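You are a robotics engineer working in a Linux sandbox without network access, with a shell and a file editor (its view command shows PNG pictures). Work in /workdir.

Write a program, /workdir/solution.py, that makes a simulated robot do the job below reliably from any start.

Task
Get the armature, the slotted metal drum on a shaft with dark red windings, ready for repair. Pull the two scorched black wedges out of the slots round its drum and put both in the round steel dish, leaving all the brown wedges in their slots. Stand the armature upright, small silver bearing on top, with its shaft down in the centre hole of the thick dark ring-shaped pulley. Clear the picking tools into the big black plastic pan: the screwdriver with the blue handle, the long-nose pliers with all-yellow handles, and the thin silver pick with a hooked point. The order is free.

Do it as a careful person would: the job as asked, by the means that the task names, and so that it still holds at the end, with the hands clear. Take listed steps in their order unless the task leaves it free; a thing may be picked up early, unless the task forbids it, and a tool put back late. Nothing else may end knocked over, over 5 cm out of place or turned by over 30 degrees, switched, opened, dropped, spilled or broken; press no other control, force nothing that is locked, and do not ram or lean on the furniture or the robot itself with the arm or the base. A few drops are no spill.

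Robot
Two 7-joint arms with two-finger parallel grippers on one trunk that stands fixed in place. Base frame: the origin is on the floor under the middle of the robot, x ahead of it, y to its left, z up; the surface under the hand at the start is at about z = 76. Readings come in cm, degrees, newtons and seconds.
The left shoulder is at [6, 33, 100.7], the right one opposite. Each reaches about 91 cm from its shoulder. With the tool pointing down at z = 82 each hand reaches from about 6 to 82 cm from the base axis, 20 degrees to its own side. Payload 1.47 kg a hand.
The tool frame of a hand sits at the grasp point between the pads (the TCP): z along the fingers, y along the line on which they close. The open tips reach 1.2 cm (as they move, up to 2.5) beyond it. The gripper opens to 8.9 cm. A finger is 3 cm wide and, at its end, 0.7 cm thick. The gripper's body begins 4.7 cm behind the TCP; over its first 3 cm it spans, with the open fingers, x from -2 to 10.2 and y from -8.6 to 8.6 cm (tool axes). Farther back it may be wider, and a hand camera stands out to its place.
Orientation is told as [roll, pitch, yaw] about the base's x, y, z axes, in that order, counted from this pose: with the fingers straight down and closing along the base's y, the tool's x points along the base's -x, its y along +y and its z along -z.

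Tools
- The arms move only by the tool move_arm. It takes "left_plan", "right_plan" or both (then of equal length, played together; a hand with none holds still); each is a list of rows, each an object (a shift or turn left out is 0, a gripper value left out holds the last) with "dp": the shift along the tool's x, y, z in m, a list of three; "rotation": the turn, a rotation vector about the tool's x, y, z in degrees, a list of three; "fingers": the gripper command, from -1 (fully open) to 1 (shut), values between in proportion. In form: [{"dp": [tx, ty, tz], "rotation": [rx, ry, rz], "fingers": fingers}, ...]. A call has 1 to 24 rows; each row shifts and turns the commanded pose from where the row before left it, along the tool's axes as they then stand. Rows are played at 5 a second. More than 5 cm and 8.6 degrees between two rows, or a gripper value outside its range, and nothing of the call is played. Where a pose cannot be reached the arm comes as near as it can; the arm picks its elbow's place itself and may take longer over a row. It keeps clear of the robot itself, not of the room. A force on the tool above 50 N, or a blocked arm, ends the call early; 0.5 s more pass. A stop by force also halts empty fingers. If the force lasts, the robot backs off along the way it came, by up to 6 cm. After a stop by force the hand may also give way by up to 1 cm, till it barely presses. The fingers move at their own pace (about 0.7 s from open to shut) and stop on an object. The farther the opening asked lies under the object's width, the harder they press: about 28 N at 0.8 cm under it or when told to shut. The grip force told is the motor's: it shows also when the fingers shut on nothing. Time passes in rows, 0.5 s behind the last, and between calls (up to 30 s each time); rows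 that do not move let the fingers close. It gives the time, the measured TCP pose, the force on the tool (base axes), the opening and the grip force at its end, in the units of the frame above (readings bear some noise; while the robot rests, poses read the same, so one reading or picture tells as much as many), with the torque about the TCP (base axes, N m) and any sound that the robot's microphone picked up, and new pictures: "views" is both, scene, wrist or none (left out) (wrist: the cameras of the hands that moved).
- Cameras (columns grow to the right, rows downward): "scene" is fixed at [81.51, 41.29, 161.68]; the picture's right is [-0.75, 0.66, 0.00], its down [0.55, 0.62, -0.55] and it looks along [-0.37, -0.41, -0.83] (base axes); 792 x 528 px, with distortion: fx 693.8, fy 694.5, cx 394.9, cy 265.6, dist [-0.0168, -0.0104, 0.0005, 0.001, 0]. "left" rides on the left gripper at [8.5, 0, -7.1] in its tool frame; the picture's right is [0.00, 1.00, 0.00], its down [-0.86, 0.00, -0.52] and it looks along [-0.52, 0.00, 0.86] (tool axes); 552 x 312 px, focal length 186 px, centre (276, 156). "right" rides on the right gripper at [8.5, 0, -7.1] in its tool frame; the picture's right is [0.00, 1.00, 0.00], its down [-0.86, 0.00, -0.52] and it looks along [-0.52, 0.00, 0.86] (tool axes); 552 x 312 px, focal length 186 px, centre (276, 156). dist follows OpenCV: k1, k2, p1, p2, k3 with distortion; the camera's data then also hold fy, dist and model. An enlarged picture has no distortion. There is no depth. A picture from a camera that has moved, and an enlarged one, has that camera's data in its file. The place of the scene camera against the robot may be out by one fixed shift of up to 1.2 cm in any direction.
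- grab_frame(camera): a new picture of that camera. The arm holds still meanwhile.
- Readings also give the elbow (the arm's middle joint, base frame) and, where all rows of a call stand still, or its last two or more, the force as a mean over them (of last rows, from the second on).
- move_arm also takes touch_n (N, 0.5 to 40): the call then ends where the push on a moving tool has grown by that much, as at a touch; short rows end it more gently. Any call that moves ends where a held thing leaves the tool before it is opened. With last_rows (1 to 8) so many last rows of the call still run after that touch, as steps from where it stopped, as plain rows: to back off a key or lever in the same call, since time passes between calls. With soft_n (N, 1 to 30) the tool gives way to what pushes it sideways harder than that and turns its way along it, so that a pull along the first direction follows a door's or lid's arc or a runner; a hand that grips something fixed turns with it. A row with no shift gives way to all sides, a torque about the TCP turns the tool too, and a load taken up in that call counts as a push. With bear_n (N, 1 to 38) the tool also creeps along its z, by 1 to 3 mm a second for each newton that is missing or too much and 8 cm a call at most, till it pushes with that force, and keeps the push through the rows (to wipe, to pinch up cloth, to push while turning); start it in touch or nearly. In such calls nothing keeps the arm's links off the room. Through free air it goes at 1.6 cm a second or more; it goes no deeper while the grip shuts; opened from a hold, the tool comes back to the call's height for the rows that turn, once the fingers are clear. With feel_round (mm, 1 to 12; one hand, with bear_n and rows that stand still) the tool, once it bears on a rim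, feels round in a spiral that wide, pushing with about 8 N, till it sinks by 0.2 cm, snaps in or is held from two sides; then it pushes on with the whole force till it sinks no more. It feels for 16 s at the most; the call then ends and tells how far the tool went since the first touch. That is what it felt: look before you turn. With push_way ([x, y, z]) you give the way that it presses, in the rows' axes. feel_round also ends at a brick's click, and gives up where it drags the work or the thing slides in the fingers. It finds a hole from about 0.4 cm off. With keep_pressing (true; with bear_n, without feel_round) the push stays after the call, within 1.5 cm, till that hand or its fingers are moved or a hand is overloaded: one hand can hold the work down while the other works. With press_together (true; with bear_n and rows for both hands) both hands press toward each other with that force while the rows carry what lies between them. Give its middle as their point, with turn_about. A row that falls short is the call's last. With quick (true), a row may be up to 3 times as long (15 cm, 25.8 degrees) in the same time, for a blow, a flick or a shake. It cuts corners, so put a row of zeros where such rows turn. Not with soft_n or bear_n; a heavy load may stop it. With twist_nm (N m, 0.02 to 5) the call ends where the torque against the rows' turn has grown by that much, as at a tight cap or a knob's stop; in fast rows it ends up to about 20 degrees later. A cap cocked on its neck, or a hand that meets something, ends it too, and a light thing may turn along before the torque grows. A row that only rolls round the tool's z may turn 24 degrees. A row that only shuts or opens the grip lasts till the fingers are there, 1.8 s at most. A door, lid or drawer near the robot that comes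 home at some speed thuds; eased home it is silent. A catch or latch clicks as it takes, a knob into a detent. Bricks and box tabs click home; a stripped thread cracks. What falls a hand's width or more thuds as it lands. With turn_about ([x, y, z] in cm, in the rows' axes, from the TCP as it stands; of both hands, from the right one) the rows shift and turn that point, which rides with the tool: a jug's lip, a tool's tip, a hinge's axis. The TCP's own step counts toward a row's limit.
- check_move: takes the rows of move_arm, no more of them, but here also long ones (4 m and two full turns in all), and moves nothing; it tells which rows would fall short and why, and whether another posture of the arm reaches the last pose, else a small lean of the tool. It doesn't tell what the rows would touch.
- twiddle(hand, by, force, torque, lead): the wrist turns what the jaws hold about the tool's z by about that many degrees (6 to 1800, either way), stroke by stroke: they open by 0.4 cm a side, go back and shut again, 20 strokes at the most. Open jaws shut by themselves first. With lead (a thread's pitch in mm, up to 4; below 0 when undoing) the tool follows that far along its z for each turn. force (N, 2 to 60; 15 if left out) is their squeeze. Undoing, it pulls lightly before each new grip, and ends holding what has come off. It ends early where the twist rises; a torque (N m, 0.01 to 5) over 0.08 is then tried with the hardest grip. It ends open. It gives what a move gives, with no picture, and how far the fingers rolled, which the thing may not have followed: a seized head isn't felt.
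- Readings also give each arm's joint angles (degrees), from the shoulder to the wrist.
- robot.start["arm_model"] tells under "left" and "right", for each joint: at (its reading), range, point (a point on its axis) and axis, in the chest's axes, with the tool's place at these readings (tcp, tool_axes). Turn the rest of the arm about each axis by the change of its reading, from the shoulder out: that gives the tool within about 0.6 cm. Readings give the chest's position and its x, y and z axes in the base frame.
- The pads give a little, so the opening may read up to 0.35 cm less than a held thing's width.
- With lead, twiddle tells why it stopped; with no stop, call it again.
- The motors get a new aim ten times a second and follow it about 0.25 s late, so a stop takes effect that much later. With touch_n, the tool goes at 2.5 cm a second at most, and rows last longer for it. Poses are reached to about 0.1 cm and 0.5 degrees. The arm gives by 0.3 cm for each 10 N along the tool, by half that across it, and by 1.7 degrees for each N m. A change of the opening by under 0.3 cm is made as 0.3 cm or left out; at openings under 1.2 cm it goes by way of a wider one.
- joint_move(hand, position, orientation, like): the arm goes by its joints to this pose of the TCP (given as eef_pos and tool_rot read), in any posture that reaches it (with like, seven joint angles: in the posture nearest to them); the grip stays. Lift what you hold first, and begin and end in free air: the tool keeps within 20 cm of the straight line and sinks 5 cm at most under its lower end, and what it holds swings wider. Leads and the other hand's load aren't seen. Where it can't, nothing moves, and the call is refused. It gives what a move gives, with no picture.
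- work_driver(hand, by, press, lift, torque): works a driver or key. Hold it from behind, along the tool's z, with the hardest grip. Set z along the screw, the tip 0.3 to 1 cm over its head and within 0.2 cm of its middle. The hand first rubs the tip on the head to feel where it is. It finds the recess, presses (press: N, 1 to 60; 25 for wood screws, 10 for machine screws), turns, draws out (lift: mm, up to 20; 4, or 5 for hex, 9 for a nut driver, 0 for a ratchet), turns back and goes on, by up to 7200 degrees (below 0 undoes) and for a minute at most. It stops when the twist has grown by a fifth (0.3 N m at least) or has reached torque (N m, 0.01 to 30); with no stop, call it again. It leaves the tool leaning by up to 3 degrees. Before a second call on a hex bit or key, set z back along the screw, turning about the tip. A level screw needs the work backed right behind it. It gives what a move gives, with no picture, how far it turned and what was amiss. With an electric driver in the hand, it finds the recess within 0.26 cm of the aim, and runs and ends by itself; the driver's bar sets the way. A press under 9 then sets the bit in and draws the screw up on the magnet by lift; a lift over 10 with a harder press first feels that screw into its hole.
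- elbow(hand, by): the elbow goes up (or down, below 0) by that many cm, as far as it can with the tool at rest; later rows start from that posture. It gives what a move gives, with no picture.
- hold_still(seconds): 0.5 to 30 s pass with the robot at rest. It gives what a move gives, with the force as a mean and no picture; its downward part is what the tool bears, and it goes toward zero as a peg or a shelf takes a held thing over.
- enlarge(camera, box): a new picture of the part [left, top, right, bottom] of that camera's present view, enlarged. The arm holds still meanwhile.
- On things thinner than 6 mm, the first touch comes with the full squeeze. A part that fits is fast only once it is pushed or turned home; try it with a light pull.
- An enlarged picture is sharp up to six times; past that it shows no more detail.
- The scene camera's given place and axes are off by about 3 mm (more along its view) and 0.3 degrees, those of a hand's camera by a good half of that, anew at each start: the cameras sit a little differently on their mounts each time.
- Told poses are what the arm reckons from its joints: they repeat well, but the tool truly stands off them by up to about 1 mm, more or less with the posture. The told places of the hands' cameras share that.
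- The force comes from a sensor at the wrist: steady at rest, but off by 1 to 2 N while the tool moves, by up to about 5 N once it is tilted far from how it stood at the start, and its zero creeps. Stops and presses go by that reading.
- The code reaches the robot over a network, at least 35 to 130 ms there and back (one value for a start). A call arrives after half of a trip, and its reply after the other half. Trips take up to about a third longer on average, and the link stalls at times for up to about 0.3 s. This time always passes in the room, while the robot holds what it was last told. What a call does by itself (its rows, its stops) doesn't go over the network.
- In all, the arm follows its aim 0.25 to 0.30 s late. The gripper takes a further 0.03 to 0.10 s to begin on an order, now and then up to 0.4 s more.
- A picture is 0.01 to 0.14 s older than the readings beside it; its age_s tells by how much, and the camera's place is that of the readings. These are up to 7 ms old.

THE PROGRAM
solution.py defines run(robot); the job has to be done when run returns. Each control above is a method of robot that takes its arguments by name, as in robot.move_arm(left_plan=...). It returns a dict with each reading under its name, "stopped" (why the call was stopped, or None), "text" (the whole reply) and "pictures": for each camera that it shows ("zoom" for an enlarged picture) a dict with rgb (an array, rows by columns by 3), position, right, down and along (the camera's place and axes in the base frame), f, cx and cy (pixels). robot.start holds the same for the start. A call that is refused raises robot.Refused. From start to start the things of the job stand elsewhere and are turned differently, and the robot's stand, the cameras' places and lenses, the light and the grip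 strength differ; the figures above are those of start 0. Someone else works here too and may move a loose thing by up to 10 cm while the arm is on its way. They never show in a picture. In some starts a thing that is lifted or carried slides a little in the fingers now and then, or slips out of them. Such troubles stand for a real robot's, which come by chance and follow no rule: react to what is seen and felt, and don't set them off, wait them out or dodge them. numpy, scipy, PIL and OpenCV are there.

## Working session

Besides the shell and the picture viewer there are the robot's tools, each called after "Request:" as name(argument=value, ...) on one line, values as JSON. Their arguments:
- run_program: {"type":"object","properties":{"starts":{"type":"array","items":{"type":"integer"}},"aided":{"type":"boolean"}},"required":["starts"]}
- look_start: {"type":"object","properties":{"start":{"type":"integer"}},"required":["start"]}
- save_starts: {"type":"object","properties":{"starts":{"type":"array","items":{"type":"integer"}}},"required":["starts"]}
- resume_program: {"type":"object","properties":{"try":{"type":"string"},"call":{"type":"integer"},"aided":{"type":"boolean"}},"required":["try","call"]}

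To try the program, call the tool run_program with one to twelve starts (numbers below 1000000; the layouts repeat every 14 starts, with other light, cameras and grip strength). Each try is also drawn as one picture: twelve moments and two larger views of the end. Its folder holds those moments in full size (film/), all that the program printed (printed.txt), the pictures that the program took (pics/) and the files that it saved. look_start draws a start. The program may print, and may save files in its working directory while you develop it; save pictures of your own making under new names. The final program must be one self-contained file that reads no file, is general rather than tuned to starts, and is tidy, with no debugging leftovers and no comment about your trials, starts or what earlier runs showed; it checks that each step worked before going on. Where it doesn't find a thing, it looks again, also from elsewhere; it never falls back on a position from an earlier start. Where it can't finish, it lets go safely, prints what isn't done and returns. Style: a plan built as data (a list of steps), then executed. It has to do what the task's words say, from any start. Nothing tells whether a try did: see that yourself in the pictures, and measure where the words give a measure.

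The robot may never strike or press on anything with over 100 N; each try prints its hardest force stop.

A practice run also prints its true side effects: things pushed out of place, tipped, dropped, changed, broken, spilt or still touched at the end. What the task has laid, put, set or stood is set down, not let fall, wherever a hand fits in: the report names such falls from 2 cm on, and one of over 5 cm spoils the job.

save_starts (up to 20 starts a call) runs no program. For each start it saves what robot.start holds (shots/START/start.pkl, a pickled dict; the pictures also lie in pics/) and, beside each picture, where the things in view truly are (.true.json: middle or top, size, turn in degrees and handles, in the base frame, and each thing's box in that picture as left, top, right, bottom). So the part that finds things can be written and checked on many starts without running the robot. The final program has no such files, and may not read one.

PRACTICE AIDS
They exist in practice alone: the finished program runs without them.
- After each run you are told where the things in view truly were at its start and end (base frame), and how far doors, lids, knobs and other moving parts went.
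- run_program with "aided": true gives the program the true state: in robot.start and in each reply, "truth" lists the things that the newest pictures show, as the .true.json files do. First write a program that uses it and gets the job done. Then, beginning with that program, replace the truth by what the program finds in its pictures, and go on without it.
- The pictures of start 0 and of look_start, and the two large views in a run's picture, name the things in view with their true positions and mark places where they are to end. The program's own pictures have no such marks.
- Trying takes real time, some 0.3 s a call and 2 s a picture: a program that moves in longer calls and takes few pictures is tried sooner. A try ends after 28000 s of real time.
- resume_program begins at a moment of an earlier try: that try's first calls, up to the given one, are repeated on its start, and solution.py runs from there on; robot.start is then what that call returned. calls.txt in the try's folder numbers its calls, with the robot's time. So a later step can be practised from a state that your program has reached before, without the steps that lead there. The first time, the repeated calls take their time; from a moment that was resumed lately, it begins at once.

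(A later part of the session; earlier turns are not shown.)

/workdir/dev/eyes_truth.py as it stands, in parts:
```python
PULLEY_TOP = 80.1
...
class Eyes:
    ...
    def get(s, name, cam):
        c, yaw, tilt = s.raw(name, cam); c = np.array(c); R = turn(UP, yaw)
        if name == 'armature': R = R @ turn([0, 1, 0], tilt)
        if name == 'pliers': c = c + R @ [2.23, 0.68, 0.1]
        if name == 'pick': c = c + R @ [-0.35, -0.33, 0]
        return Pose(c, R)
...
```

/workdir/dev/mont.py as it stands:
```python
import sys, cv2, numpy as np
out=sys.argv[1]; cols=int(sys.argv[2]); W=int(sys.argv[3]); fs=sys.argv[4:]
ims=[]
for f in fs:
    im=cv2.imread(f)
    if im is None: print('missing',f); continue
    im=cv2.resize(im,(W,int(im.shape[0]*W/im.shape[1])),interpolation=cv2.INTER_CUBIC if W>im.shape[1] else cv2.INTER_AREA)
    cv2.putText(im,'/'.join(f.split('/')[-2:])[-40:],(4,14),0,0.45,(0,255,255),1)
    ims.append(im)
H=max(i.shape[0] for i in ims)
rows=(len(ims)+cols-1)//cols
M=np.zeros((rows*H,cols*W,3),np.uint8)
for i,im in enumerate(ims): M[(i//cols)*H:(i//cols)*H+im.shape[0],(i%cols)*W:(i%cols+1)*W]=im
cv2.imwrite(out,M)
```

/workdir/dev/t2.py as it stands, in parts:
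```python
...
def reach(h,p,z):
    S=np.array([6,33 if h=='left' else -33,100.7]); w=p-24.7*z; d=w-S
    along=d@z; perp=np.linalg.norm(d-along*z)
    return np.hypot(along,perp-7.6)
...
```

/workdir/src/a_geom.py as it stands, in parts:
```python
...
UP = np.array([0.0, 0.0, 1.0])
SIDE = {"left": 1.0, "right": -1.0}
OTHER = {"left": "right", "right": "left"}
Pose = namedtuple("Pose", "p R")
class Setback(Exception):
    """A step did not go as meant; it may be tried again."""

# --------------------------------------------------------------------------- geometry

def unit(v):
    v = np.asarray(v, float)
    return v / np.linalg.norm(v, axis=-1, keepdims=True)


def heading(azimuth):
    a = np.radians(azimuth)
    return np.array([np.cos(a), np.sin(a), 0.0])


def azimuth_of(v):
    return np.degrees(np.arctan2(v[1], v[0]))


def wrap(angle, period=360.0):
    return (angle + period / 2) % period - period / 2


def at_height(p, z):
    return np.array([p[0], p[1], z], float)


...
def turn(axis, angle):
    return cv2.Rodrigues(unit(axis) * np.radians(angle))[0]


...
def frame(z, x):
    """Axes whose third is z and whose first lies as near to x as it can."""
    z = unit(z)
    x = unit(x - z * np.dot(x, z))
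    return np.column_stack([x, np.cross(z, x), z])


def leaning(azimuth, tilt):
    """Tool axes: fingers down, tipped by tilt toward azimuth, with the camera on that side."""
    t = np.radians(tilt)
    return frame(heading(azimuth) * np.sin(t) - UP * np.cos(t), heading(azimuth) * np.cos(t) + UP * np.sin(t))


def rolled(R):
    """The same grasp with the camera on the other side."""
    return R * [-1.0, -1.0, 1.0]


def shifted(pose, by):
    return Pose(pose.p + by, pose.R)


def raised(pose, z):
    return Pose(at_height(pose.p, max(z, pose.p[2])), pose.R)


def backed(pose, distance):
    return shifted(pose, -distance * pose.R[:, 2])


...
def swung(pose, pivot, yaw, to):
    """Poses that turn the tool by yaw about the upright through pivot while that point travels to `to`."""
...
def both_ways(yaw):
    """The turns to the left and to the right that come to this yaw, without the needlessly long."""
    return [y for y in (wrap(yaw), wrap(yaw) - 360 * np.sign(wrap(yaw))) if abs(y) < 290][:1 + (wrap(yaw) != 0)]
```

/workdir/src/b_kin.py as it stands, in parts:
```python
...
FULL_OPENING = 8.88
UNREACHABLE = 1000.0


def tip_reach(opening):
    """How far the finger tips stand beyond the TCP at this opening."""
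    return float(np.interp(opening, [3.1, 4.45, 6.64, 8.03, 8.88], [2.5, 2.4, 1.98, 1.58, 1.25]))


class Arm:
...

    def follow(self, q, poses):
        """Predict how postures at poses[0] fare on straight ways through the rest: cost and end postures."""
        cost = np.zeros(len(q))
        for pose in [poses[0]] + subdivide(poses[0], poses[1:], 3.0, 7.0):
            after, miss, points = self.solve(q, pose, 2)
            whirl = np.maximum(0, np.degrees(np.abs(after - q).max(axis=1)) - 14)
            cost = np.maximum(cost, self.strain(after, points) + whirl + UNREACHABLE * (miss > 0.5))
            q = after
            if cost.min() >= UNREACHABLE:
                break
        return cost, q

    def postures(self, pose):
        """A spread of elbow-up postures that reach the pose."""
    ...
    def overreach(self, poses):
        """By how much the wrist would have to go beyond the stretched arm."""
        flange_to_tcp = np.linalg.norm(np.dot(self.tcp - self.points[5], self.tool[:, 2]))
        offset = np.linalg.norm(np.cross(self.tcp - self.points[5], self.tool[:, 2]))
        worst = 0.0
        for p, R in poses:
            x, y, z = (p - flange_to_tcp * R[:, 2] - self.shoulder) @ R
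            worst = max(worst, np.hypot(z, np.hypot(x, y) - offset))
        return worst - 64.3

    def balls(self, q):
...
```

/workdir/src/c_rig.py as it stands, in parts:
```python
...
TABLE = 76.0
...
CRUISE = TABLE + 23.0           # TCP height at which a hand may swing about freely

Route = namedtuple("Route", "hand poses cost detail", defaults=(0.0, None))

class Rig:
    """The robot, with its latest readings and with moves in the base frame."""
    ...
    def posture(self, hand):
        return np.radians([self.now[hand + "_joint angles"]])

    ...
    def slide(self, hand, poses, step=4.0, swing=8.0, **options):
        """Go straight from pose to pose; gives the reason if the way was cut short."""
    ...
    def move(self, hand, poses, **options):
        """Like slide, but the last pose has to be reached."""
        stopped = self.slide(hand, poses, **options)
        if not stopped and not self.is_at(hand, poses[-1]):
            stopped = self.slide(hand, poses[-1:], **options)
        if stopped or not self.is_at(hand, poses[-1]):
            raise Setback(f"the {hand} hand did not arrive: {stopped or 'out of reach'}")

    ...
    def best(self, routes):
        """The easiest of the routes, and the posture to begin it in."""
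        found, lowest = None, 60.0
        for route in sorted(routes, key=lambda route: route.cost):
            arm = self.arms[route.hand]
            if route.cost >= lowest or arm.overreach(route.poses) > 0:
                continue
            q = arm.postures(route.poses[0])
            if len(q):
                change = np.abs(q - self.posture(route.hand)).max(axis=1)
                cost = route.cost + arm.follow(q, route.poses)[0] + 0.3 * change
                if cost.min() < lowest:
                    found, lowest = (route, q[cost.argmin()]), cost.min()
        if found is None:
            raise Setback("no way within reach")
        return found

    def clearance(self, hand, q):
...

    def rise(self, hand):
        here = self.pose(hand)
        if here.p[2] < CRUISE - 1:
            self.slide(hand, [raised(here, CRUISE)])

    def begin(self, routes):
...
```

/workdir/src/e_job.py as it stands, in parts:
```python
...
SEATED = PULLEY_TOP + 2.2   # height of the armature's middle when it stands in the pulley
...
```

View /tmp/m2.png

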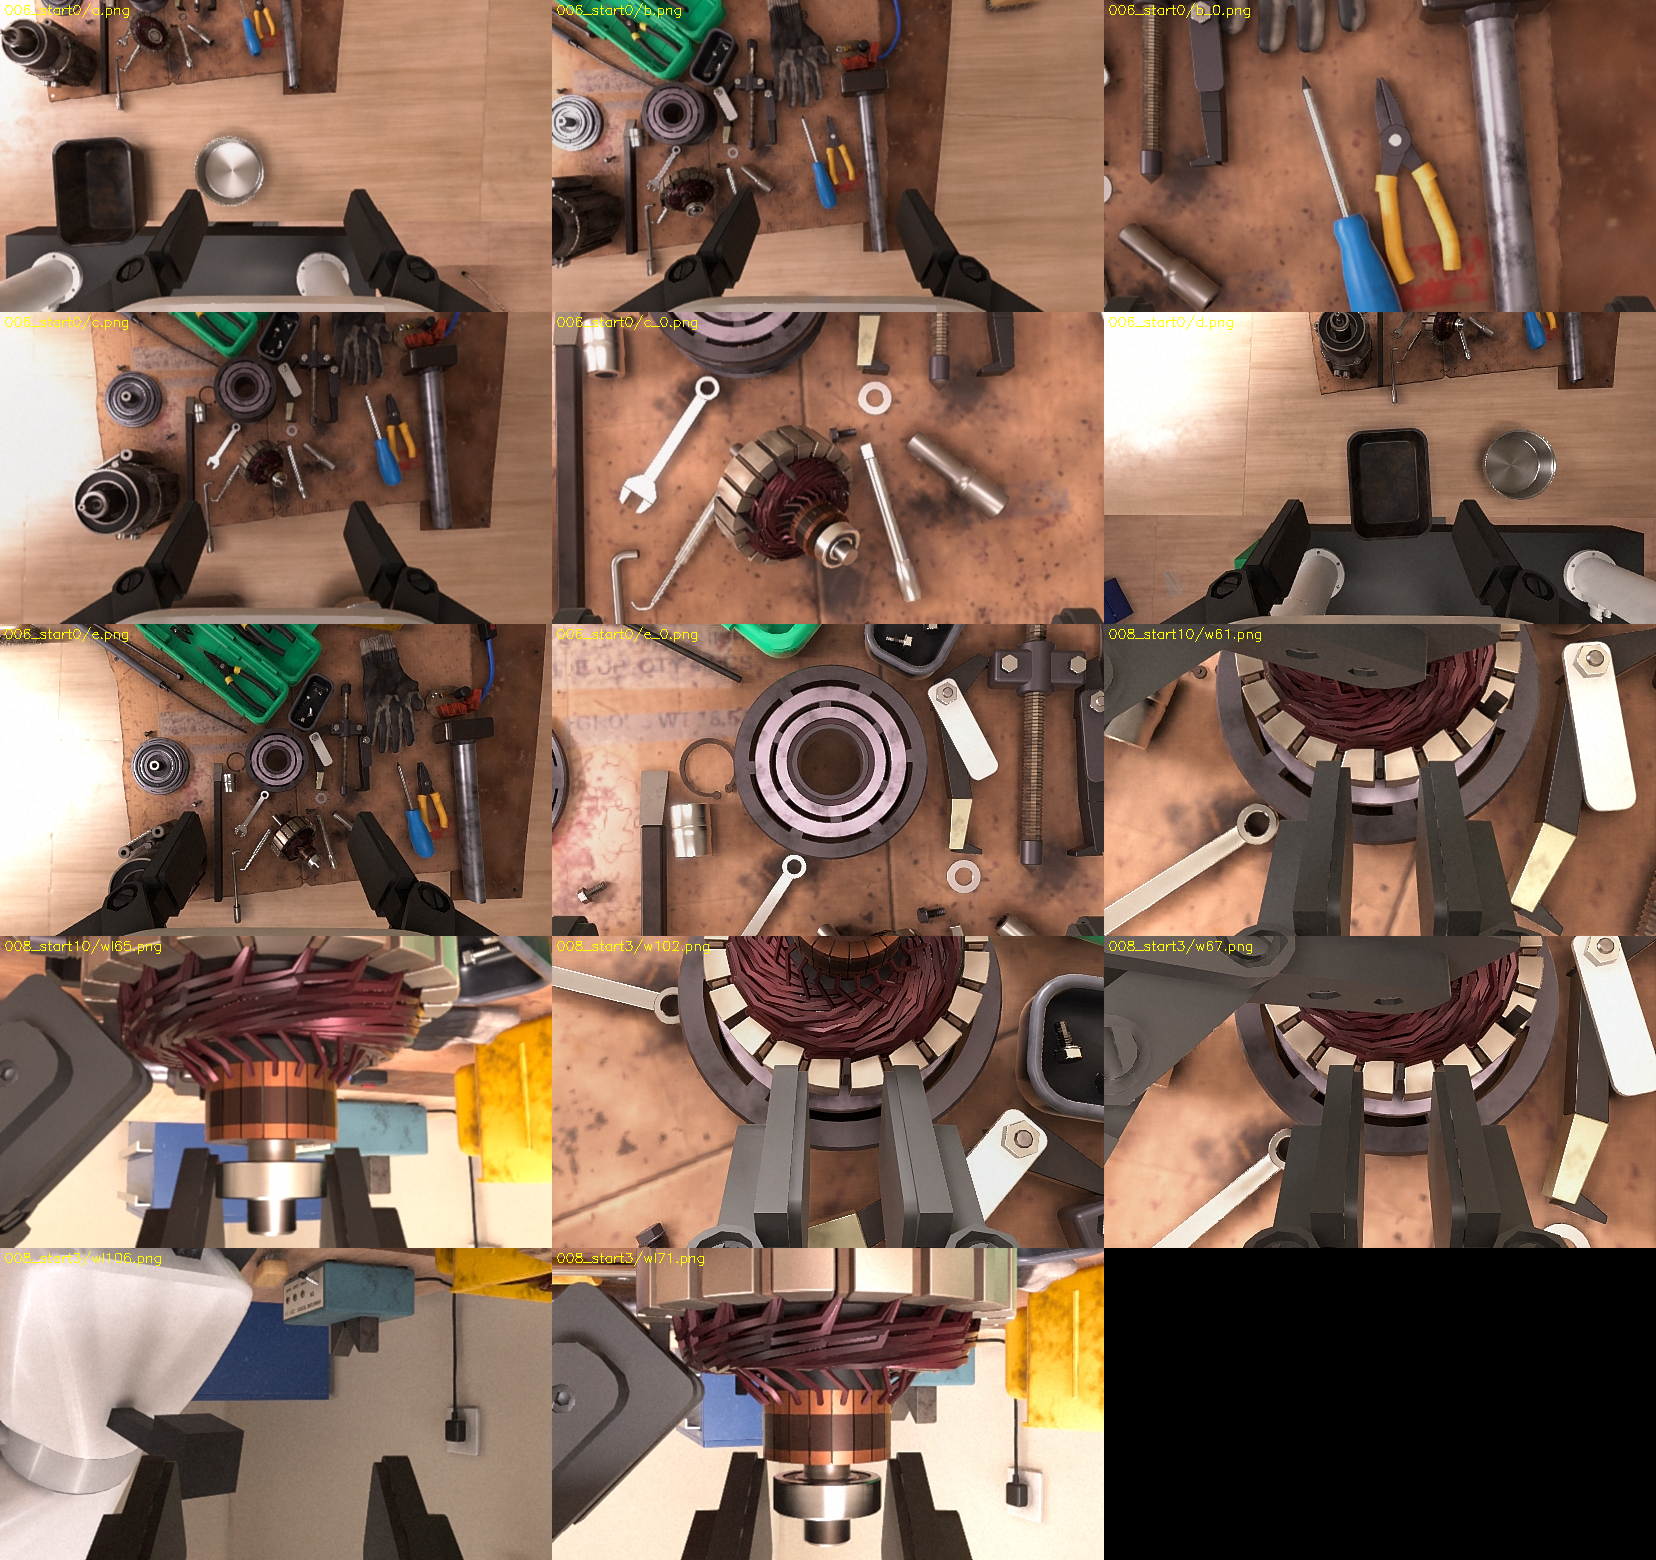

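```bash
cd /workdir && for d in runs/007_start0 runs/008_start{1,3,5,12,13,16}; do echo $d; awk '/== pull_wedge/{printf "\n%s %s:",$2,$3} /wedge az/{printf " az %s",$3} /^  pull/{gsub(/[][]/," "); printf " %s",$4} /MOVED armature/{printf " | %s",$0} END{print ""}' $d/log.txt | cut -c1-220; done; cat runs/008_start10/printed.txt | head -30; grep -c . runs/008_start10/calls.txt
```

```text
runs/007_start0
runs/008_start1
 |    MOVED armature [62.7, 0.2, 80.2] -132.0 -> [75.   3.  86.6] 38.0 4 t 
pull_wedge (True,): |    MOVED armature [75.0, 3.0, 86.6] 38.0 -> [75.   3.  82.3] 38.0 0 t  az 20.56 -0.2 0.9 1.3 1.3 1.4 1.4 1.1 1.3
pull_wedge (False,): az 75.17 -0.4 -1.1 -1.3 -1.4 -1.4 -1.6 -1.3 0.9
runs/008_start3
 |    MOVED armature [62.7, -4.8, 80.2] -132.0 -> [75.2 -1.9 86.8] 34.0 0 t 
pull_wedge (True,): |    MOVED armature [75.2, -1.9, 86.8] 34.0 -> [75.3 -1.9 82.3] 34.0 0 t  az 16.86 -3.5 -0.3 -0.4 -0.5 -0.1 -0.1 -0.5 -0.2
pull_wedge (False,): az 71.03 -2.3 -2.1 -2.3 -2.5 -2.3 -0.2 -0.2 0.1
runs/008_start5
 |    MOVED armature [67.7, 5.2, 80.2] -132.0 -> [80.   8.  86.8] 39.0 4 t 
pull_wedge (True,): |    MOVED armature [80.0, 8.0, 86.8] 39.0 -> [79.9  7.9 82.3] 39.0 0 t  az 22.11 -1.6 -0.2 -0.2 -0.2 -0.2 0. -0.2 -0.2
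pull_wedge (False,): az 73.14 -1.4 -2.3 -2.4 -1.5 -2.6 -2.6 0.3 0.2
runs/008_start12
 |    MOVED armature [62.7, 0.2, 80.2] -132.0 -> [75.3  3.2 87. ] 38.0 0 t 
pull_wedge (True,): |    MOVED armature [75.3, 3.3, 87.0] 38.0 -> [75.4  3.3 82.3] 38.0 0 t  az 18.43 -0.9 0.2 0.4 0.5 0.3 0.2 0.2 0.2
pull_wedge (False,): az 73.14 -1.4 -2. -1.7 -1.5 -2.3 0.3 0.3 0.1
runs/008_start13
 |    MOVED armature [62.7, 5.2, 80.2] -132.0 -> [75.3  8.1 86.9] 41.0 0 t 
pull_wedge (True,): |    MOVED armature [75.3, 8.1, 86.9] 41.0 -> [75.2  8.  82.3] 41.0 0 t  az 22.11 -0.5 0.1 -0.3 -0.4 -0.4 -0.5 -0.5 -0.6
pull_wedge (False,): az 76.76 -1.8 -2.7 -2.7 -3.4 -2.8 -0.2 0.2 0.1
runs/008_start16
 |    MOVED armature [62.7, 5.2, 80.2] -132.0 -> [75.3  8.  87. ] 41.0 0 t 
pull_wedge (True,): |    MOVED armature [75.2, 8.0, 87.0] 41.0 -> [75.1  8.1 82.3] 41.0 0 t  az 22.11 -0.7 1.8 0.3 0.5 0.6 1. 0.5 0.3
pull_wedge (False,): az 76.76 -1.3 -2.4 -2.4 -2.3 -2.6 -2.4 0. 0.1
109awk: fatal: cannot open file `runs/007_start0/log.txt' for reading: No such file or directory
```

```bash
cd /workdir && python3 dev/mont.py /tmp/m2.png 3 552 $(ls runs/005_start0/z*.png runs/002_start0/z*.png | head -15)
```

```text
(no output)
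```

View /tmp/m2.png

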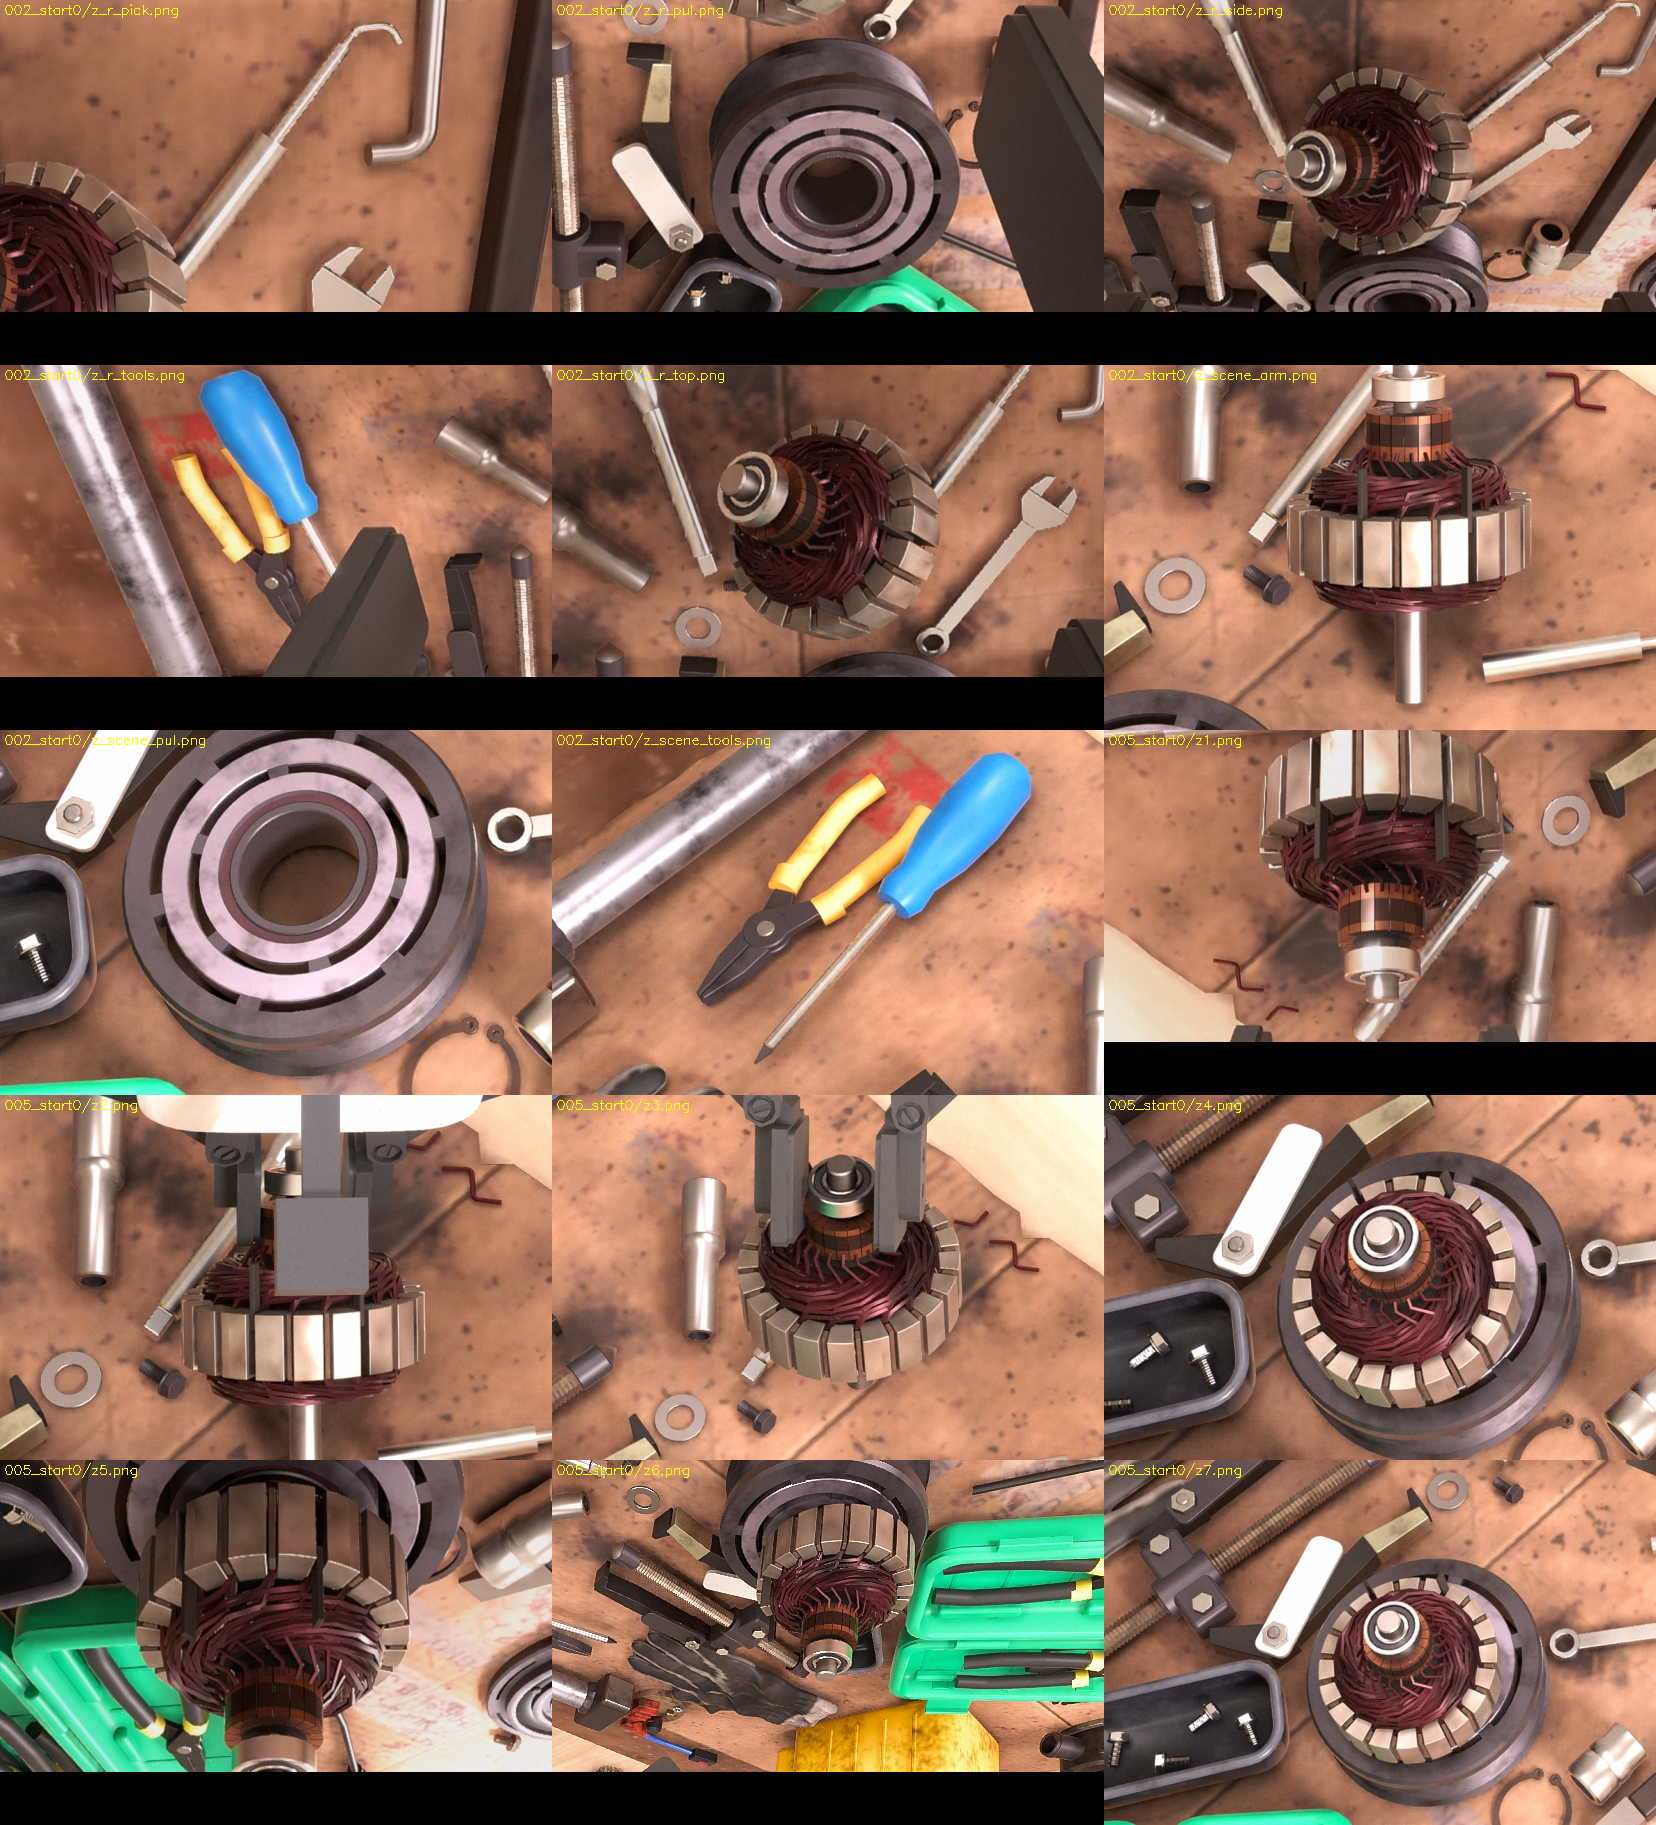

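```bash
cd /workdir && python3 - <<'E'
import json,glob
T={}
for n in (0,2,4,6,8,9,13,14,16,18):
    for f in glob.glob(f'shots/{n}/pics/*.true.json'):
        d=json.load(open(f)); d=d if isinstance(d,list) else d.get('things',d.get('truth'))
        for t in d: T.setdefault(t['name'],t)
for k,t in T.items(): print(k, t.get('centre',t.get('top')), t.get('size'), t.get('yaw'), t.get('foot_top_z'))
E
grep -h "^short 0\.[0-9]* 0\." runs/008_*/log.txt | cut -c1-18 | tr '\n' ';'; grep -h "left the tool" runs/008_*/log.txt | cut -c1-200; grep -B8 "left the tool" runs/008_start1/log.txt | cut -c1-150;  grep -A8 "left the tool" runs/008_start1/log.txt | cut -c1-150
```

```text
scorched slot wedge [64.1, 5.1, 83.7] [0.4, 0.3, 2.0] -132.0 [82.9, 84.4]
steel parts dish [32.8, -11.6, 78.1] [15.0, 14.6, 4.2] 37.0 [76.0, 80.2]
armature [62.7, 5.2, 80.2] [7.6, 7.6, 11.0] -132.0 [73.9, 86.5]
pulley bore [75.2, 8.1, 76.8] [3.5, 3.5] -90.0 None
screwdriver [67.0, -15.1, 77.8] [15.7, 2.6, 2.6] 17.0 [76.5, 79.1]
drain pan [28.6, 16.3, 78.9] [22.0, 16.0, 5.8] -176.0 [76.0, 81.8]
long nose pliers [69.5, -19.1, 77.0] [12.1, 3.0, 1.0] 14.0 [76.5, 77.5]
hook pick [59.7, 11.9, 76.9] [8.9, 1.6, 0.9] -32.0 [76.5, 77.4]
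armature bearing [60.4, 2.6, 82.9] None None None
wire scrap [54.5, 3.4, 76.6] [2.5, 0.9, 0.2] -82.0 [76.5, 76.7]
extension bar [61.4, -0.6, 77.0] [9.6, 1.2, 1.2] -164.0 [76.3, 77.7]
deep socket [64.2, -4.5, 77.3] [6.6, 1.8, 1.8] -129.0 [76.1, 78.6]
slot wedge [64.2, 6.8, 82.9] [0.4, 0.2, 2.0] -132.0 [82.1, 83.7]
compressor shaft [57.6, 25.4, 87.8] None None None
long nose pliers handle [68.2, -17.8, 77.0] None None None
compressor [58.0, 26.1, 82.0] [11.8, 14.3, 11.0] -90.0 [76.5, 87.5]
socket wrench [53.4, 15.0, 76.8] [12.7, 2.0, 1.2] 4.0 [76.2, 77.4]
cold chisel [62.9, 18.3, 77.0] [24.2, 1.6, 1.1] 1.0 [76.5, 77.6]
8 mm spanner [66.1, 12.4, 76.7] [9.3, 2.1, 0.4] 147.0 [76.5, 76.9]
short 0.32 0.16 [-;short 0.22 0.16 [0;short 0.3 0.17 [-1;short 0.2 0.16 [ 0;short 0.23 0.16 [-;short 0.21 0.16 [-;short 0.24 0.16 [-;short 0.22 0.16 [ ;short 0.31 0.16 [0;short 0.3 0.16 [-0;short 0.24 0.16 [0;short 0.32 0.17 [-;short 0.28 0.17 [0;carry stopped in row 4 (right hand): the held thing left the tool; the commanded pose is now the measured one 0.0 [ 66.43 -23.62  86.47] [0.2 0.3 0. ]
carry stopped in row 16 (right hand): the held thing left the tool; the commanded pose is now the measured one 0.0 [ 53.19 -14.64  86.57] [0.  0.3 0. ]
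carry None 2.6 [25.08 -7.65 87.03] [-0.2  0.1 -0.7]
   MOVED screwdriver [67.0, -20.1, 77.8] 17.0 -> [30.6 -7.9 84.8] -2.0 0 t 
down 1.4 [25.16 -7.64 79.91] 2.6
== clear_tool ('pliers',) 178.4
   MOVED screwdriver [30.6, -7.9, 84.8] -2.0 -> [30.7 -7.9 77.7] -2.0 0 t 
right ('pliers', 0, 0, -15) 0.67 [7, 33, 2, 68, -1, 79, -4]
short 0.14
clasp 3.92
carry stopped in row 4 (right hand): the held thing left the tool; the commanded pose is now the measured one 0.0 [ 66.43 -23.62  86.47] [0.2 0.3 0. ]
carry stopped in row 4 (right hand): the held thing left the tool; the commanded pose is now the measured one 0.0 [ 66.43 -23.62  86.47] [0.2 0.3 0. ]
SETBACK it slipped out of the fingers
== clear_tool ('pliers',) 198.6
   MOVED long nose pliers [69.4, -24.1, 77.0] 13.0 -> [ 68.8 -23.9  77. ] 12.0 0 t 
right ('pliers', 0, 0, -14) 0.66 [7, 31, 2, 71, -1, 78, -3]
short 0.08
clasp 3.92
carry None 3.92 [ 29.51 -12.03  86.36] [-0.2  0.1 -1.1]
   MOVED long nose pliers [68.8, -23.9, 77.0] 12.0 -> [ 30.5 -12.8  84.3] -2.0 0 t 
```

```bash
cd /workdir
python3 - <<'E'
import re
s=open('/workdir/src/b_kin.py').read()
s=s.replace('''        return worst - 64.3
''','''        return worst - ARM_SPAN

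    def drawn_in(self, pose, margin=3.0):
        """The pose, moved toward the shoulder as far as it takes to bring it well within reach."""
        inward = unit((self.shoulder - pose.p) * [1, 1, 0])
        for _ in range(25):
            if self.overreach([pose]) < -margin:
                break
            pose = shifted(pose, inward)
        return pose
''').replace('''UNREACHABLE = 1000.0
''','''ARM_SPAN = 64.3
UNREACHABLE = 1000.0
''')
open('/workdir/src/b_kin.py','w').write(s)
s=open('/workdir/src/c_rig.py').read()
s=s.replace('''        found, lowest = None, 60.0
        for route in sorted(routes, key=lambda route: route.cost):
            arm = self.arms[route.hand]
            if route.cost >= lowest or arm.overreach(route.poses) > 0:
                continue
            q = arm.postures(route.poses[0])
            if len(q):
                change = np.abs(q - self.posture(route.hand)).max(axis=1)
                cost = route.cost + arm.follow(q, route.poses)[0] + 0.3 * change
                if cost.min() < lowest:
                    found, lowest = (route, q[cost.argmin()]), cost.min()
        if found is None:
            raise Setback("no way within reach")
        return found
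''','''        found, lowest, postures = None, HARDEST_ROUTE, {}
        for route in sorted(routes, key=lambda route: route.cost):
            arm, first = self.arms[route.hand], route.poses[0]
            if route.cost >= lowest - 1 or arm.overreach(route.poses) > 0:
                continue
            key = (route.hand, first.p.tobytes(), first.R.tobytes())
            q = postures[key] = postures[key] if key in postures else arm.postures(first)
            if len(q):
                change = np.abs(q - self.posture(route.hand)).max(axis=1)
                cost = route.cost + 0.3 * change + arm.follow(q, route.poses, lowest - route.cost)
                if cost.min() < lowest:
                    found, lowest = (route, q[cost.argmin()]), cost.min()
        if found is None:
            raise OutOfReach("no way within reach")
        self.last_cost = lowest
        return found
''').replace('''Route = namedtuple''','''HARDEST_ROUTE = 45.0

Route = namedtuple''').replace('''    def rise(self, hand):
        here = self.pose(hand)
        if here.p[2] < CRUISE - 1:
            self.slide(hand, [raised(here, CRUISE)])
''','''    def over(self, hand, pose):
        """A pose at cruising height from which the hand can come down to this one."""
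        return self.arms[hand].drawn_in(raised(pose, CRUISE))

    def rise(self, hand):
        here = self.pose(hand)
        if here.p[2] < CRUISE - 1:
            self.slide(hand, [self.over(hand, here)])
''')
open('/workdir/src/c_rig.py','w').write(s)
s=open('/workdir/src/b_kin.py').read()
s=s.replace('''    def follow(self, q, poses):
        """Predict how postures at poses[0] fare on straight ways through the rest: cost and end postures."""''','''    def follow(self, q, poses, limit):
        """The worst strain that postures at poses[0] come to on straight ways through the other poses."""''').replace('''            if cost.min() >= UNREACHABLE:
                break
        return cost, q''','''            if cost.min() >= limit:
                break
        return cost''')
open('/workdir/src/b_kin.py','w').write(s)
s=open('/workdir/src/a_geom.py').read()
s=s.replace('''

# --------------------------------------------------------------------------- geometry''','''

class OutOfReach(Setback):
    """Neither arm has a way to make the move."""


# --------------------------------------------------------------------------- geometry''')
open('/workdir/src/a_geom.py','w').write(s)
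E
cat > src/f_routes.py <<'E'

# --------------------------------------------------------------------------- grasps and routes

Grip = namedtuple("Grip", "stations widths spread depth middle")
GRIPS = {   # places along a thing to take it by, its widths there, extra opening, tip depth under its axis, its middle
    "screwdriver": Grip((-5.6, -4.2), (2.6, 2.4), 1.1, 0.8, 0.0),
    "pliers": Grip((-3.2, -5.2), (3.8, 4.0), 1.3, 0.6, -2.2),
    "pick": Grip((1.9, 0.6, 3.4), (0.85, 0.85, 0.85), 1.5, 0.35, 0.6),
    "wedge": Grip((0.0,), (0.3,), 1.4, 0.45, 0.0),
}
CARRY = TABLE + 8.5             # finger tips with a light thing in them pass over the rims at this height
FINGER_WIDTH = 3.0
HAND_CORNERS = np.array([(x, s * y, z) for s in (-1, 1) for x, y, z in
                         [(2, 3, -4.7), (2, 7, -4.7), (-2, 3, -4.7), (-2, 7, -4.7), (6, 2, -4.7), (10, 2, -4.7),
                          (1.5, 4, -2), (-1.5, 4, -2)]])

Fetch = namedtuple("Fetch", "station way lean yaw")
Stand = namedtuple("Stand", "side slant camera_up yaw")
Pull = namedtuple("Pull", "tilt skew")


def flat_grasp(name, thing, how):
    """The pose in which the fingers, their lowest corners at the grip's depth, straddle a thing that lies flat."""
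    grip = GRIPS[name]
    R = leaning(azimuth_of(thing.R[:, 0]) + how.way, how.lean)
    point = thing.p + grip.stations[how.station] * thing.R[:, 0] - grip.depth * UP
    lowest_corner = FINGER_WIDTH * (0.5 * abs(R[2, 0]) * UP + 0.4 * R[2, 0] * R[:, 0] * [1, 1, 0])
    return Pose(point + lowest_corner - tip_reach(grip.widths[how.station]) * R[:, 2], R)


def flat_carry(name, thing, grasp, berth, yaw):
    """Lift the thing, draw it off the clutter toward the robot, then turn it and bring it over its berth."""
    rise = max(2.0, CARRY - thing.p[2] + GRIPS[name].depth) * UP
    lifted, middle = shifted(grasp, rise), thing.p + GRIPS[name].middle * thing.R[:, 0] + rise
    inward = np.array([min(0.0, berth.p[0] + 12 - middle[0]), 0, 0])
    return [lifted, shifted(lifted, inward)] + swung(shifted(lifted, inward), middle + inward, yaw, at_height(berth.p, middle[2]))


def crowding(pose, armature):
    """A cost for a hand whose body comes close to the armature."""
    corners = pose.p + HAND_CORNERS @ pose.R.T
    gap = min(np.linalg.norm(corners - armature.p - s * armature.R[:, 2], axis=1).min() - r
              for s, r in ((0.0, 4.0), (2.8, 1.6), (4.6, 1.2)))
    return 8.0 * max(0.0, 2.5 - gap)


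def fetch_routes(rig, name, thing, berths, armature):
    routes = []
    stations = range(len(GRIPS[name].stations))
    for hand, station, way, lean in itertools.product(SIDE, stations, (0, 180), (18, 0, 28, -15)):
        grasp = flat_grasp(name, thing, Fetch(station, way, lean, 0))
        hover = shifted(grasp, 6 * UP)
        cost = 3 * station + {18: 0, 0: 0.5, 28: 5, -15: 6}[lean] + crowding(grasp, armature)
        for berth in berths:
            for yaw in both_ways(azimuth_of(berth.R[:, 0]) - azimuth_of(thing.R[:, 0])):
                carry = flat_carry(name, thing, grasp, berth, yaw)
                poses = [rig.over(hand, hover), hover, grasp] + carry + [shifted(carry[-1], -8 * UP)]
                routes.append(Route(hand, poses, cost + abs(yaw) / 90, Fetch(station, way, lean, round(yaw))))
    return routes


def side_frame(armature, side):
    """The armature's axes, the first pointing to the side that the hand comes from: the top of a lying one."""
    return frame(armature.R[:, 2], UP if side is None else heading(side))


def drum_grasp(armature, how):
    """The pose with the fingers on two sides of the drum and the hand slanting off the armature's axis."""
    R = side_frame(armature, how.side) @ turn([0, 1, 0], how.slant)
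    tips = armature.p - 0.13 * armature.R[:, 2] - 1.1 * R[:, 2] + -0.4 * R[:, 0]
    return Pose(tips + tip_reach(2 * DRUM_RADIUS) * R[:, 2], frame(-R[:, 2], R[:, 0] * (-1 if how.camera_up else 1)))


def facing(armature, side):
    """The azimuth to which the hand's side of the armature points once it has been tipped upright."""
    return azimuth_of(-armature.R[:, 2]) if side is None else side


def carried(grasp, thing, goal):
    """Where the hand that holds the thing so has to be for the thing to be at goal."""
    Q = goal.R @ thing.R.T
    return Pose(goal.p + Q @ (grasp.p - thing.p), Q @ grasp.R)


def upright_carry(arm, armature, grasp, pulley, how):
    """Lift the armature, turn it where the arm has room, and hold it upright just short of the pulley."""
    lifted = shifted(grasp, (SEATED + HOVER - armature.p[2]) * UP)
    middle = at_height(armature.p, SEATED + HOVER)
    turning = swung(lifted, middle, how.yaw, middle)
    inward = max((arm.drawn_in(pose, 2.0).p - pose.p for pose in turning), key=np.linalg.norm)
    toward = heading(facing(armature, how.side) + how.yaw)
    short = Pose(at_height(pulley.p, SEATED + HOVER) + 12 * unit((middle + inward - pulley.p) * [1, 1, 0]), frame(UP, toward))
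    upright = carried(grasp, Pose(armature.p, side_frame(armature, how.side)), short)
    return [shifted(grasp, 2.5 * UP)] + [shifted(pose, inward) for pose in [lifted] + turning] + [upright]


def stand_routes(rig, armature, pulley, wedges):
    """Ways to stand the armature in the pulley, cheapest where its scorched wedges come to face the right arm."""
    wanted = azimuth_of(rig.arms["right"].shoulder - pulley.p) + 8
    sides = [None] if armature.R[2, 2] < 0.9 else range(120, 241, 20)
    routes = []
    for hand, side, slant, camera_up in itertools.product(SIDE, sides, (45, 53, 37, 60), (True, False)):
        grasp = drum_grasp(armature, Stand(side, slant, camera_up, 0))
        hover, held = backed(grasp, 7), Pose(armature.p, side_frame(armature, side))
        offset = azimuth_of(np.sum(wedges, axis=0) @ held.R) if len(wedges) else 0.0
        for end in wanted - 9 + np.array([0, -8, 8, -18, -30, -45, -60, -80, 20]):
            miss = abs(wrap(end + offset - wanted))
            for yaw in both_ways(end - facing(armature, side)):
                how = Stand(side, slant, camera_up, round(yaw))
                seated = carried(grasp, held, Pose(at_height(pulley.p, SEATED), frame(UP, heading(end))))
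                poses = ([rig.over(hand, hover), hover, grasp] + upright_carry(rig.arms[hand], armature, grasp, pulley, how)
                         + [shifted(seated, HOVER * UP), seated])
                cost = 20 * np.tanh(miss / 70) + abs(yaw) / 90 + abs(slant - 45) / 5 + 6 * (not camera_up)
                routes.append(Route(hand, poses, cost, how))
    return routes


def wedge_grasp(armature, out, how):
    """The pose with the finger tips against the drum's upper edge, on either side of a wedge."""
    R = leaning(azimuth_of(-out) + how.skew, how.tilt)
    edge = armature.p + DRUM_RADIUS * out + DRUM_TOP * armature.R[:, 2]
    return Pose(edge + 0.33 * R[:, 0] - (tip_reach(0) - 0.03) * R[:, 2], R)


def wedge_carry(grasp, out, berth, release):
    """Draw the wedge up out of its slot and away from the armature, and bring it over its berth."""
    drawn = shifted(grasp, 1.6 * UP)
    return [drawn, shifted(drawn, 5 * out), Pose(at_height(berth, CARRY + 1) - tip_reach(0) * release[:, 2], release)]


def pull_routes(rig, armature, out, berth):
    routes = []
    for hand, tilt, skew, lean in itertools.product(SIDE, (45, 54, 62), (0, -9, 9), (0, 22)):
        how = Pull(tilt, skew)
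        grasp = wedge_grasp(armature, out, how)
        hover = backed(grasp, 5)
        outward = azimuth_of(berth - rig.arms[hand].shoulder)
        carry = wedge_carry(grasp, out, berth, leaning(outward + 20 * (not lean) * np.sign(wrap(azimuth_of(-out) - outward)), lean))
        poses = [rig.over(hand, backed(grasp, 9)), hover, grasp] + carry + [shifted(carry[-1], -8 * UP)]
        routes.append(Route(hand, poses, (tilt - 45) / 4 + abs(skew) + lean / 10, how))
    return routes


def bearing_grasp(armature, R):
    """The pose with the lower corners of the fingers on the bearing."""
    upward = R[:, 0] * np.sign(R[2, 0])
    return Pose(armature.p + 3.7 * armature.R[:, 2] + 1.5 * upward - 2.2 * R[:, 2], R)


def steady_routes(rig, hand, armature, other_heading):
    """Ways to take the standing armature by its bearing, well aside of the other hand."""
    routes = []
    for apart, tilt, camera_up in itertools.product((90, 100, 115), (50, 60, 40), (False, True)):
        R = leaning(other_heading - SIDE[hand] * apart, tilt)
        grasp = bearing_grasp(armature, R if camera_up else rolled(R))
        hover = backed(grasp, 7)
        cost = abs(apart - 100) / 5 + abs(tilt - 50) / 4 + 10 * camera_up
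        routes.append(Route(hand, [rig.over(hand, hover), hover, grasp], cost))
    return routes
E
cat > dev/reach.py <<'E'
import sys,pickle,time
src=''.join(open(f'/workdir/src/{f}.py').read() for f in ('a_geom','b_kin','c_rig'))
exec(src); DRUM_RADIUS=3.8; DRUM_TOP=.95; PULLEY_TOP=80.1; SEATED=82.3; HOVER=4.8
exec(open('/workdir/src/f_routes.py').read())
class Fake: start=pickle.load(open('/workdir/shots/0/start.pkl','rb'))
rig=Rig(Fake)
def P(p,yaw,tilt=0): return Pose(np.array(p,float),turn(UP,yaw)@turn([0,1,0],tilt))
def tryit(routes):
    t=time.time()
    try: r,q=rig.best(routes); return r,'%s%s c%.0f %.0fs'%(r.hand[0],tuple(r.detail or ()),rig.last_cost,time.time()-t)
    except OutOfReach: return None,'NONE %.0fs'%(time.time()-t)
L=[((0,0),(32.8,-11.6),(28.6,16.3,-176)),((0,-5),(31.1,-40.3),(30.7,-9.6,-2)),((0,-10),(34.4,-23.5),(33.3,24.6,-89)),((5,0),(45.3,-31.9),(34.1,-4.2,-75)),((5,5),(43.1,-28.2),(36.2,40.8,-50)),((5,-5),(40.1,-37),(35,-7.5,-60)),((0,0),(38.9,-19.1),(29,33.1,-111)),((5,-10),(40,-45),(35,35,0)),((0,10),(35,-5),(30,40,30)),((-5,0),(30,-30),(28,10,90)),((5,10),(35,-35),(30,30,0))]
if __name__=='__main__':
  for (dx,dy),d,pn in [L[int(i)] for i in sys.argv[1:]]:
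    s=np.array([dx,dy,0]); arm=P(np.array([62.7,5.2,80.2])+s,-132,53); pul=P(np.array([75.2,8.1,80.1])+s,0)
    F=side_frame(arm,None); wed=[F@heading(a) for a in (-18,36)]
    r,txt=tryit(stand_routes(rig,arm,pul,wed)); print((dx,dy),'stand',txt)
    st=Pose(at_height(pul.p,SEATED),np.eye(3))
    if r:
        end=facing(arm,None)+r.detail.yaw
        for a in (-18,36):
            out=heading(end+a); rp,txt=tryit(pull_routes(rig,st,out,np.array([*d,77.4])))
            t2=tryit(steady_routes(rig,OTHER[rp.hand],st,azimuth_of(-out)))[1] if rp else ''
            print('   wedge',round(azimuth_of(-out)),txt,'| hold',t2)
    pan=P([pn[0],pn[1],76.4],pn[2]); berths=[pan,Pose(pan.p,rolled(pan.R))]
    print('  ',*[n[:4]+' '+tryit(fetch_routes(rig,n,P(np.array(p)+s,y),berths,st))[1]+' |' for n,p,y in (('pick',[59.7,11.9,76.9],-32),('screwdriver',[67,-15.1,77.8],17),('pliers',[71.5,-17.9,77.1],14))])
E
(python3 dev/reach.py 0 1 2 3 4 > /tmp/r1 & python3 dev/reach.py 5 6 7 8 9 10 > /tmp/r2; wait; cat /tmp/r1 /tmp/r2)
```

```text
(0, 0) stand l(None, 45, True, 162) c2 0s
   wedge 12 r(45, 0) c1 0s | hold l() c1 0s
   wedge 66 r(45, 0) c0 0s | hold l() c1 0s
   pick r(0, 0, 18, 36) c2 0s | scre r(0, 0, 0, -13) c1 0s | plie r(0, 0, 18, -10) c1 0s |
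(0, -5) stand l(None, 45, True, 159) c2 0s
   wedge 9 r(45, 0) c3 0s | hold l() c2 0s
   wedge 63 r(45, 0) c4 0s | hold l() c1 0s
   pick l(0, 0, 18, 30) c1 0s | scre r(0, 0, 0, -19) c1 0s | plie r(0, 0, 18, -16) c1 0s |
(0, -10) stand l(None, 45, True, 155) c2 0s
   wedge 5 r(45, 0) c1 0s | hold l() c3 0s
   wedge 59 r(45, 0) c0 0s | hold l() c1 0s
   pick r(0, 180, 18, -57) c1 0s | scre r(0, 0, 18, 74) c2 0s | plie r(0, 0, 18, 77) c2 0s |
(5, 0) stand l(None, 45, True, 160) c2 0s
   wedge 10 r(45, 0) c1 0s | hold l() c7 0s
   wedge 64 r(45, 0) c0 0s | hold l() c1 0s
   pick l(0, 0, 18, -43) c1 0s | scre r(0, 0, 18, 88) c2 0s | plie r(0, 0, 18, -89) c2 0s |
(5, 5) stand l(None, 45, True, 163) c2 0s
   wedge 13 r(45, 0) c1 0s | hold l() c3 0s
   wedge 67 r(54, 0) c3 0s | hold l() c1 0s
   pick l(0, 0, 18, -18) c1 0s | scre l(0, 0, 28, 113) c7 0s | plie NONE 0s |
(5, -5) stand l(None, 45, True, 157) c2 0s
   wedge 7 r(45, 0) c1 0s | hold NONE 0s
   wedge 61 r(45, 0) c0 0s | hold l() c1 0s
   pick l(0, 0, 18, -28) c1 0s | scre r(0, 0, 18, -77) c2 0s | plie r(0, 0, 18, -74) c2 0s |
(0, 0) stand l(None, 45, True, 162) c2 0s
   wedge 12 r(45, 0) c1 0s | hold l() c1 0s
   wedge 66 r(45, 0) c0 0s | hold l() c1 0s
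   pick r(0, 0, 18, 101) c3 0s | scre r(0, 0, 18, 52) c2 0s | plie r(0, 0, 18, 55) c2 0s |
(5, -10) stand r(None, 45, True, 154) c3 0s
   wedge 4 r(45, 0) c1 0s | hold NONE 0s
   wedge 58 r(45, 0) c0 0s | hold l() c1 0s
   pick l(0, 0, 18, -148) c7 0s | scre r(0, 0, 18, -17) c12 0s | plie r(0, 0, 28, -14) c18 0s |
(0, 10) stand l(None, 45, True, 167) c2 0s
   wedge 17 r(45, 0) c1 0s | hold l() c1 0s
   wedge 71 r(45, 0) c0 0s | hold l() c1 0s
   pick l(0, 0, 18, -118) c4 0s | scre l(0, 180, 0, 193) c3 0s | plie l(0, 0, 18, -164) c6 0s |
(-5, 0) stand l(None, 45, True, 164) c2 0s
   wedge 14 l(45, 0) c3 0s | hold NONE 0s
   wedge 68 r(45, 0) c7 0s | hold l() c1 0s
   pick r(0, 180, 18, -58) c2 0s | scre l(0, 0, 18, 73) c2 0s | plie r(0, 0, 18, 76) c2 0s |
(5, 10) stand l(None, 45, True, 166) c2 0s
   wedge 16 r(45, 0) c3 0s | hold l() c3 0s
   wedge 70 r(54, -9) c14 0s | hold l() c1 0s
   pick l(0, 0, 18, -148) c4 0s | scre r(0, 0, 0, -17) c4 0s | plie r(0, 0, 18, -14) c4 0s |
```

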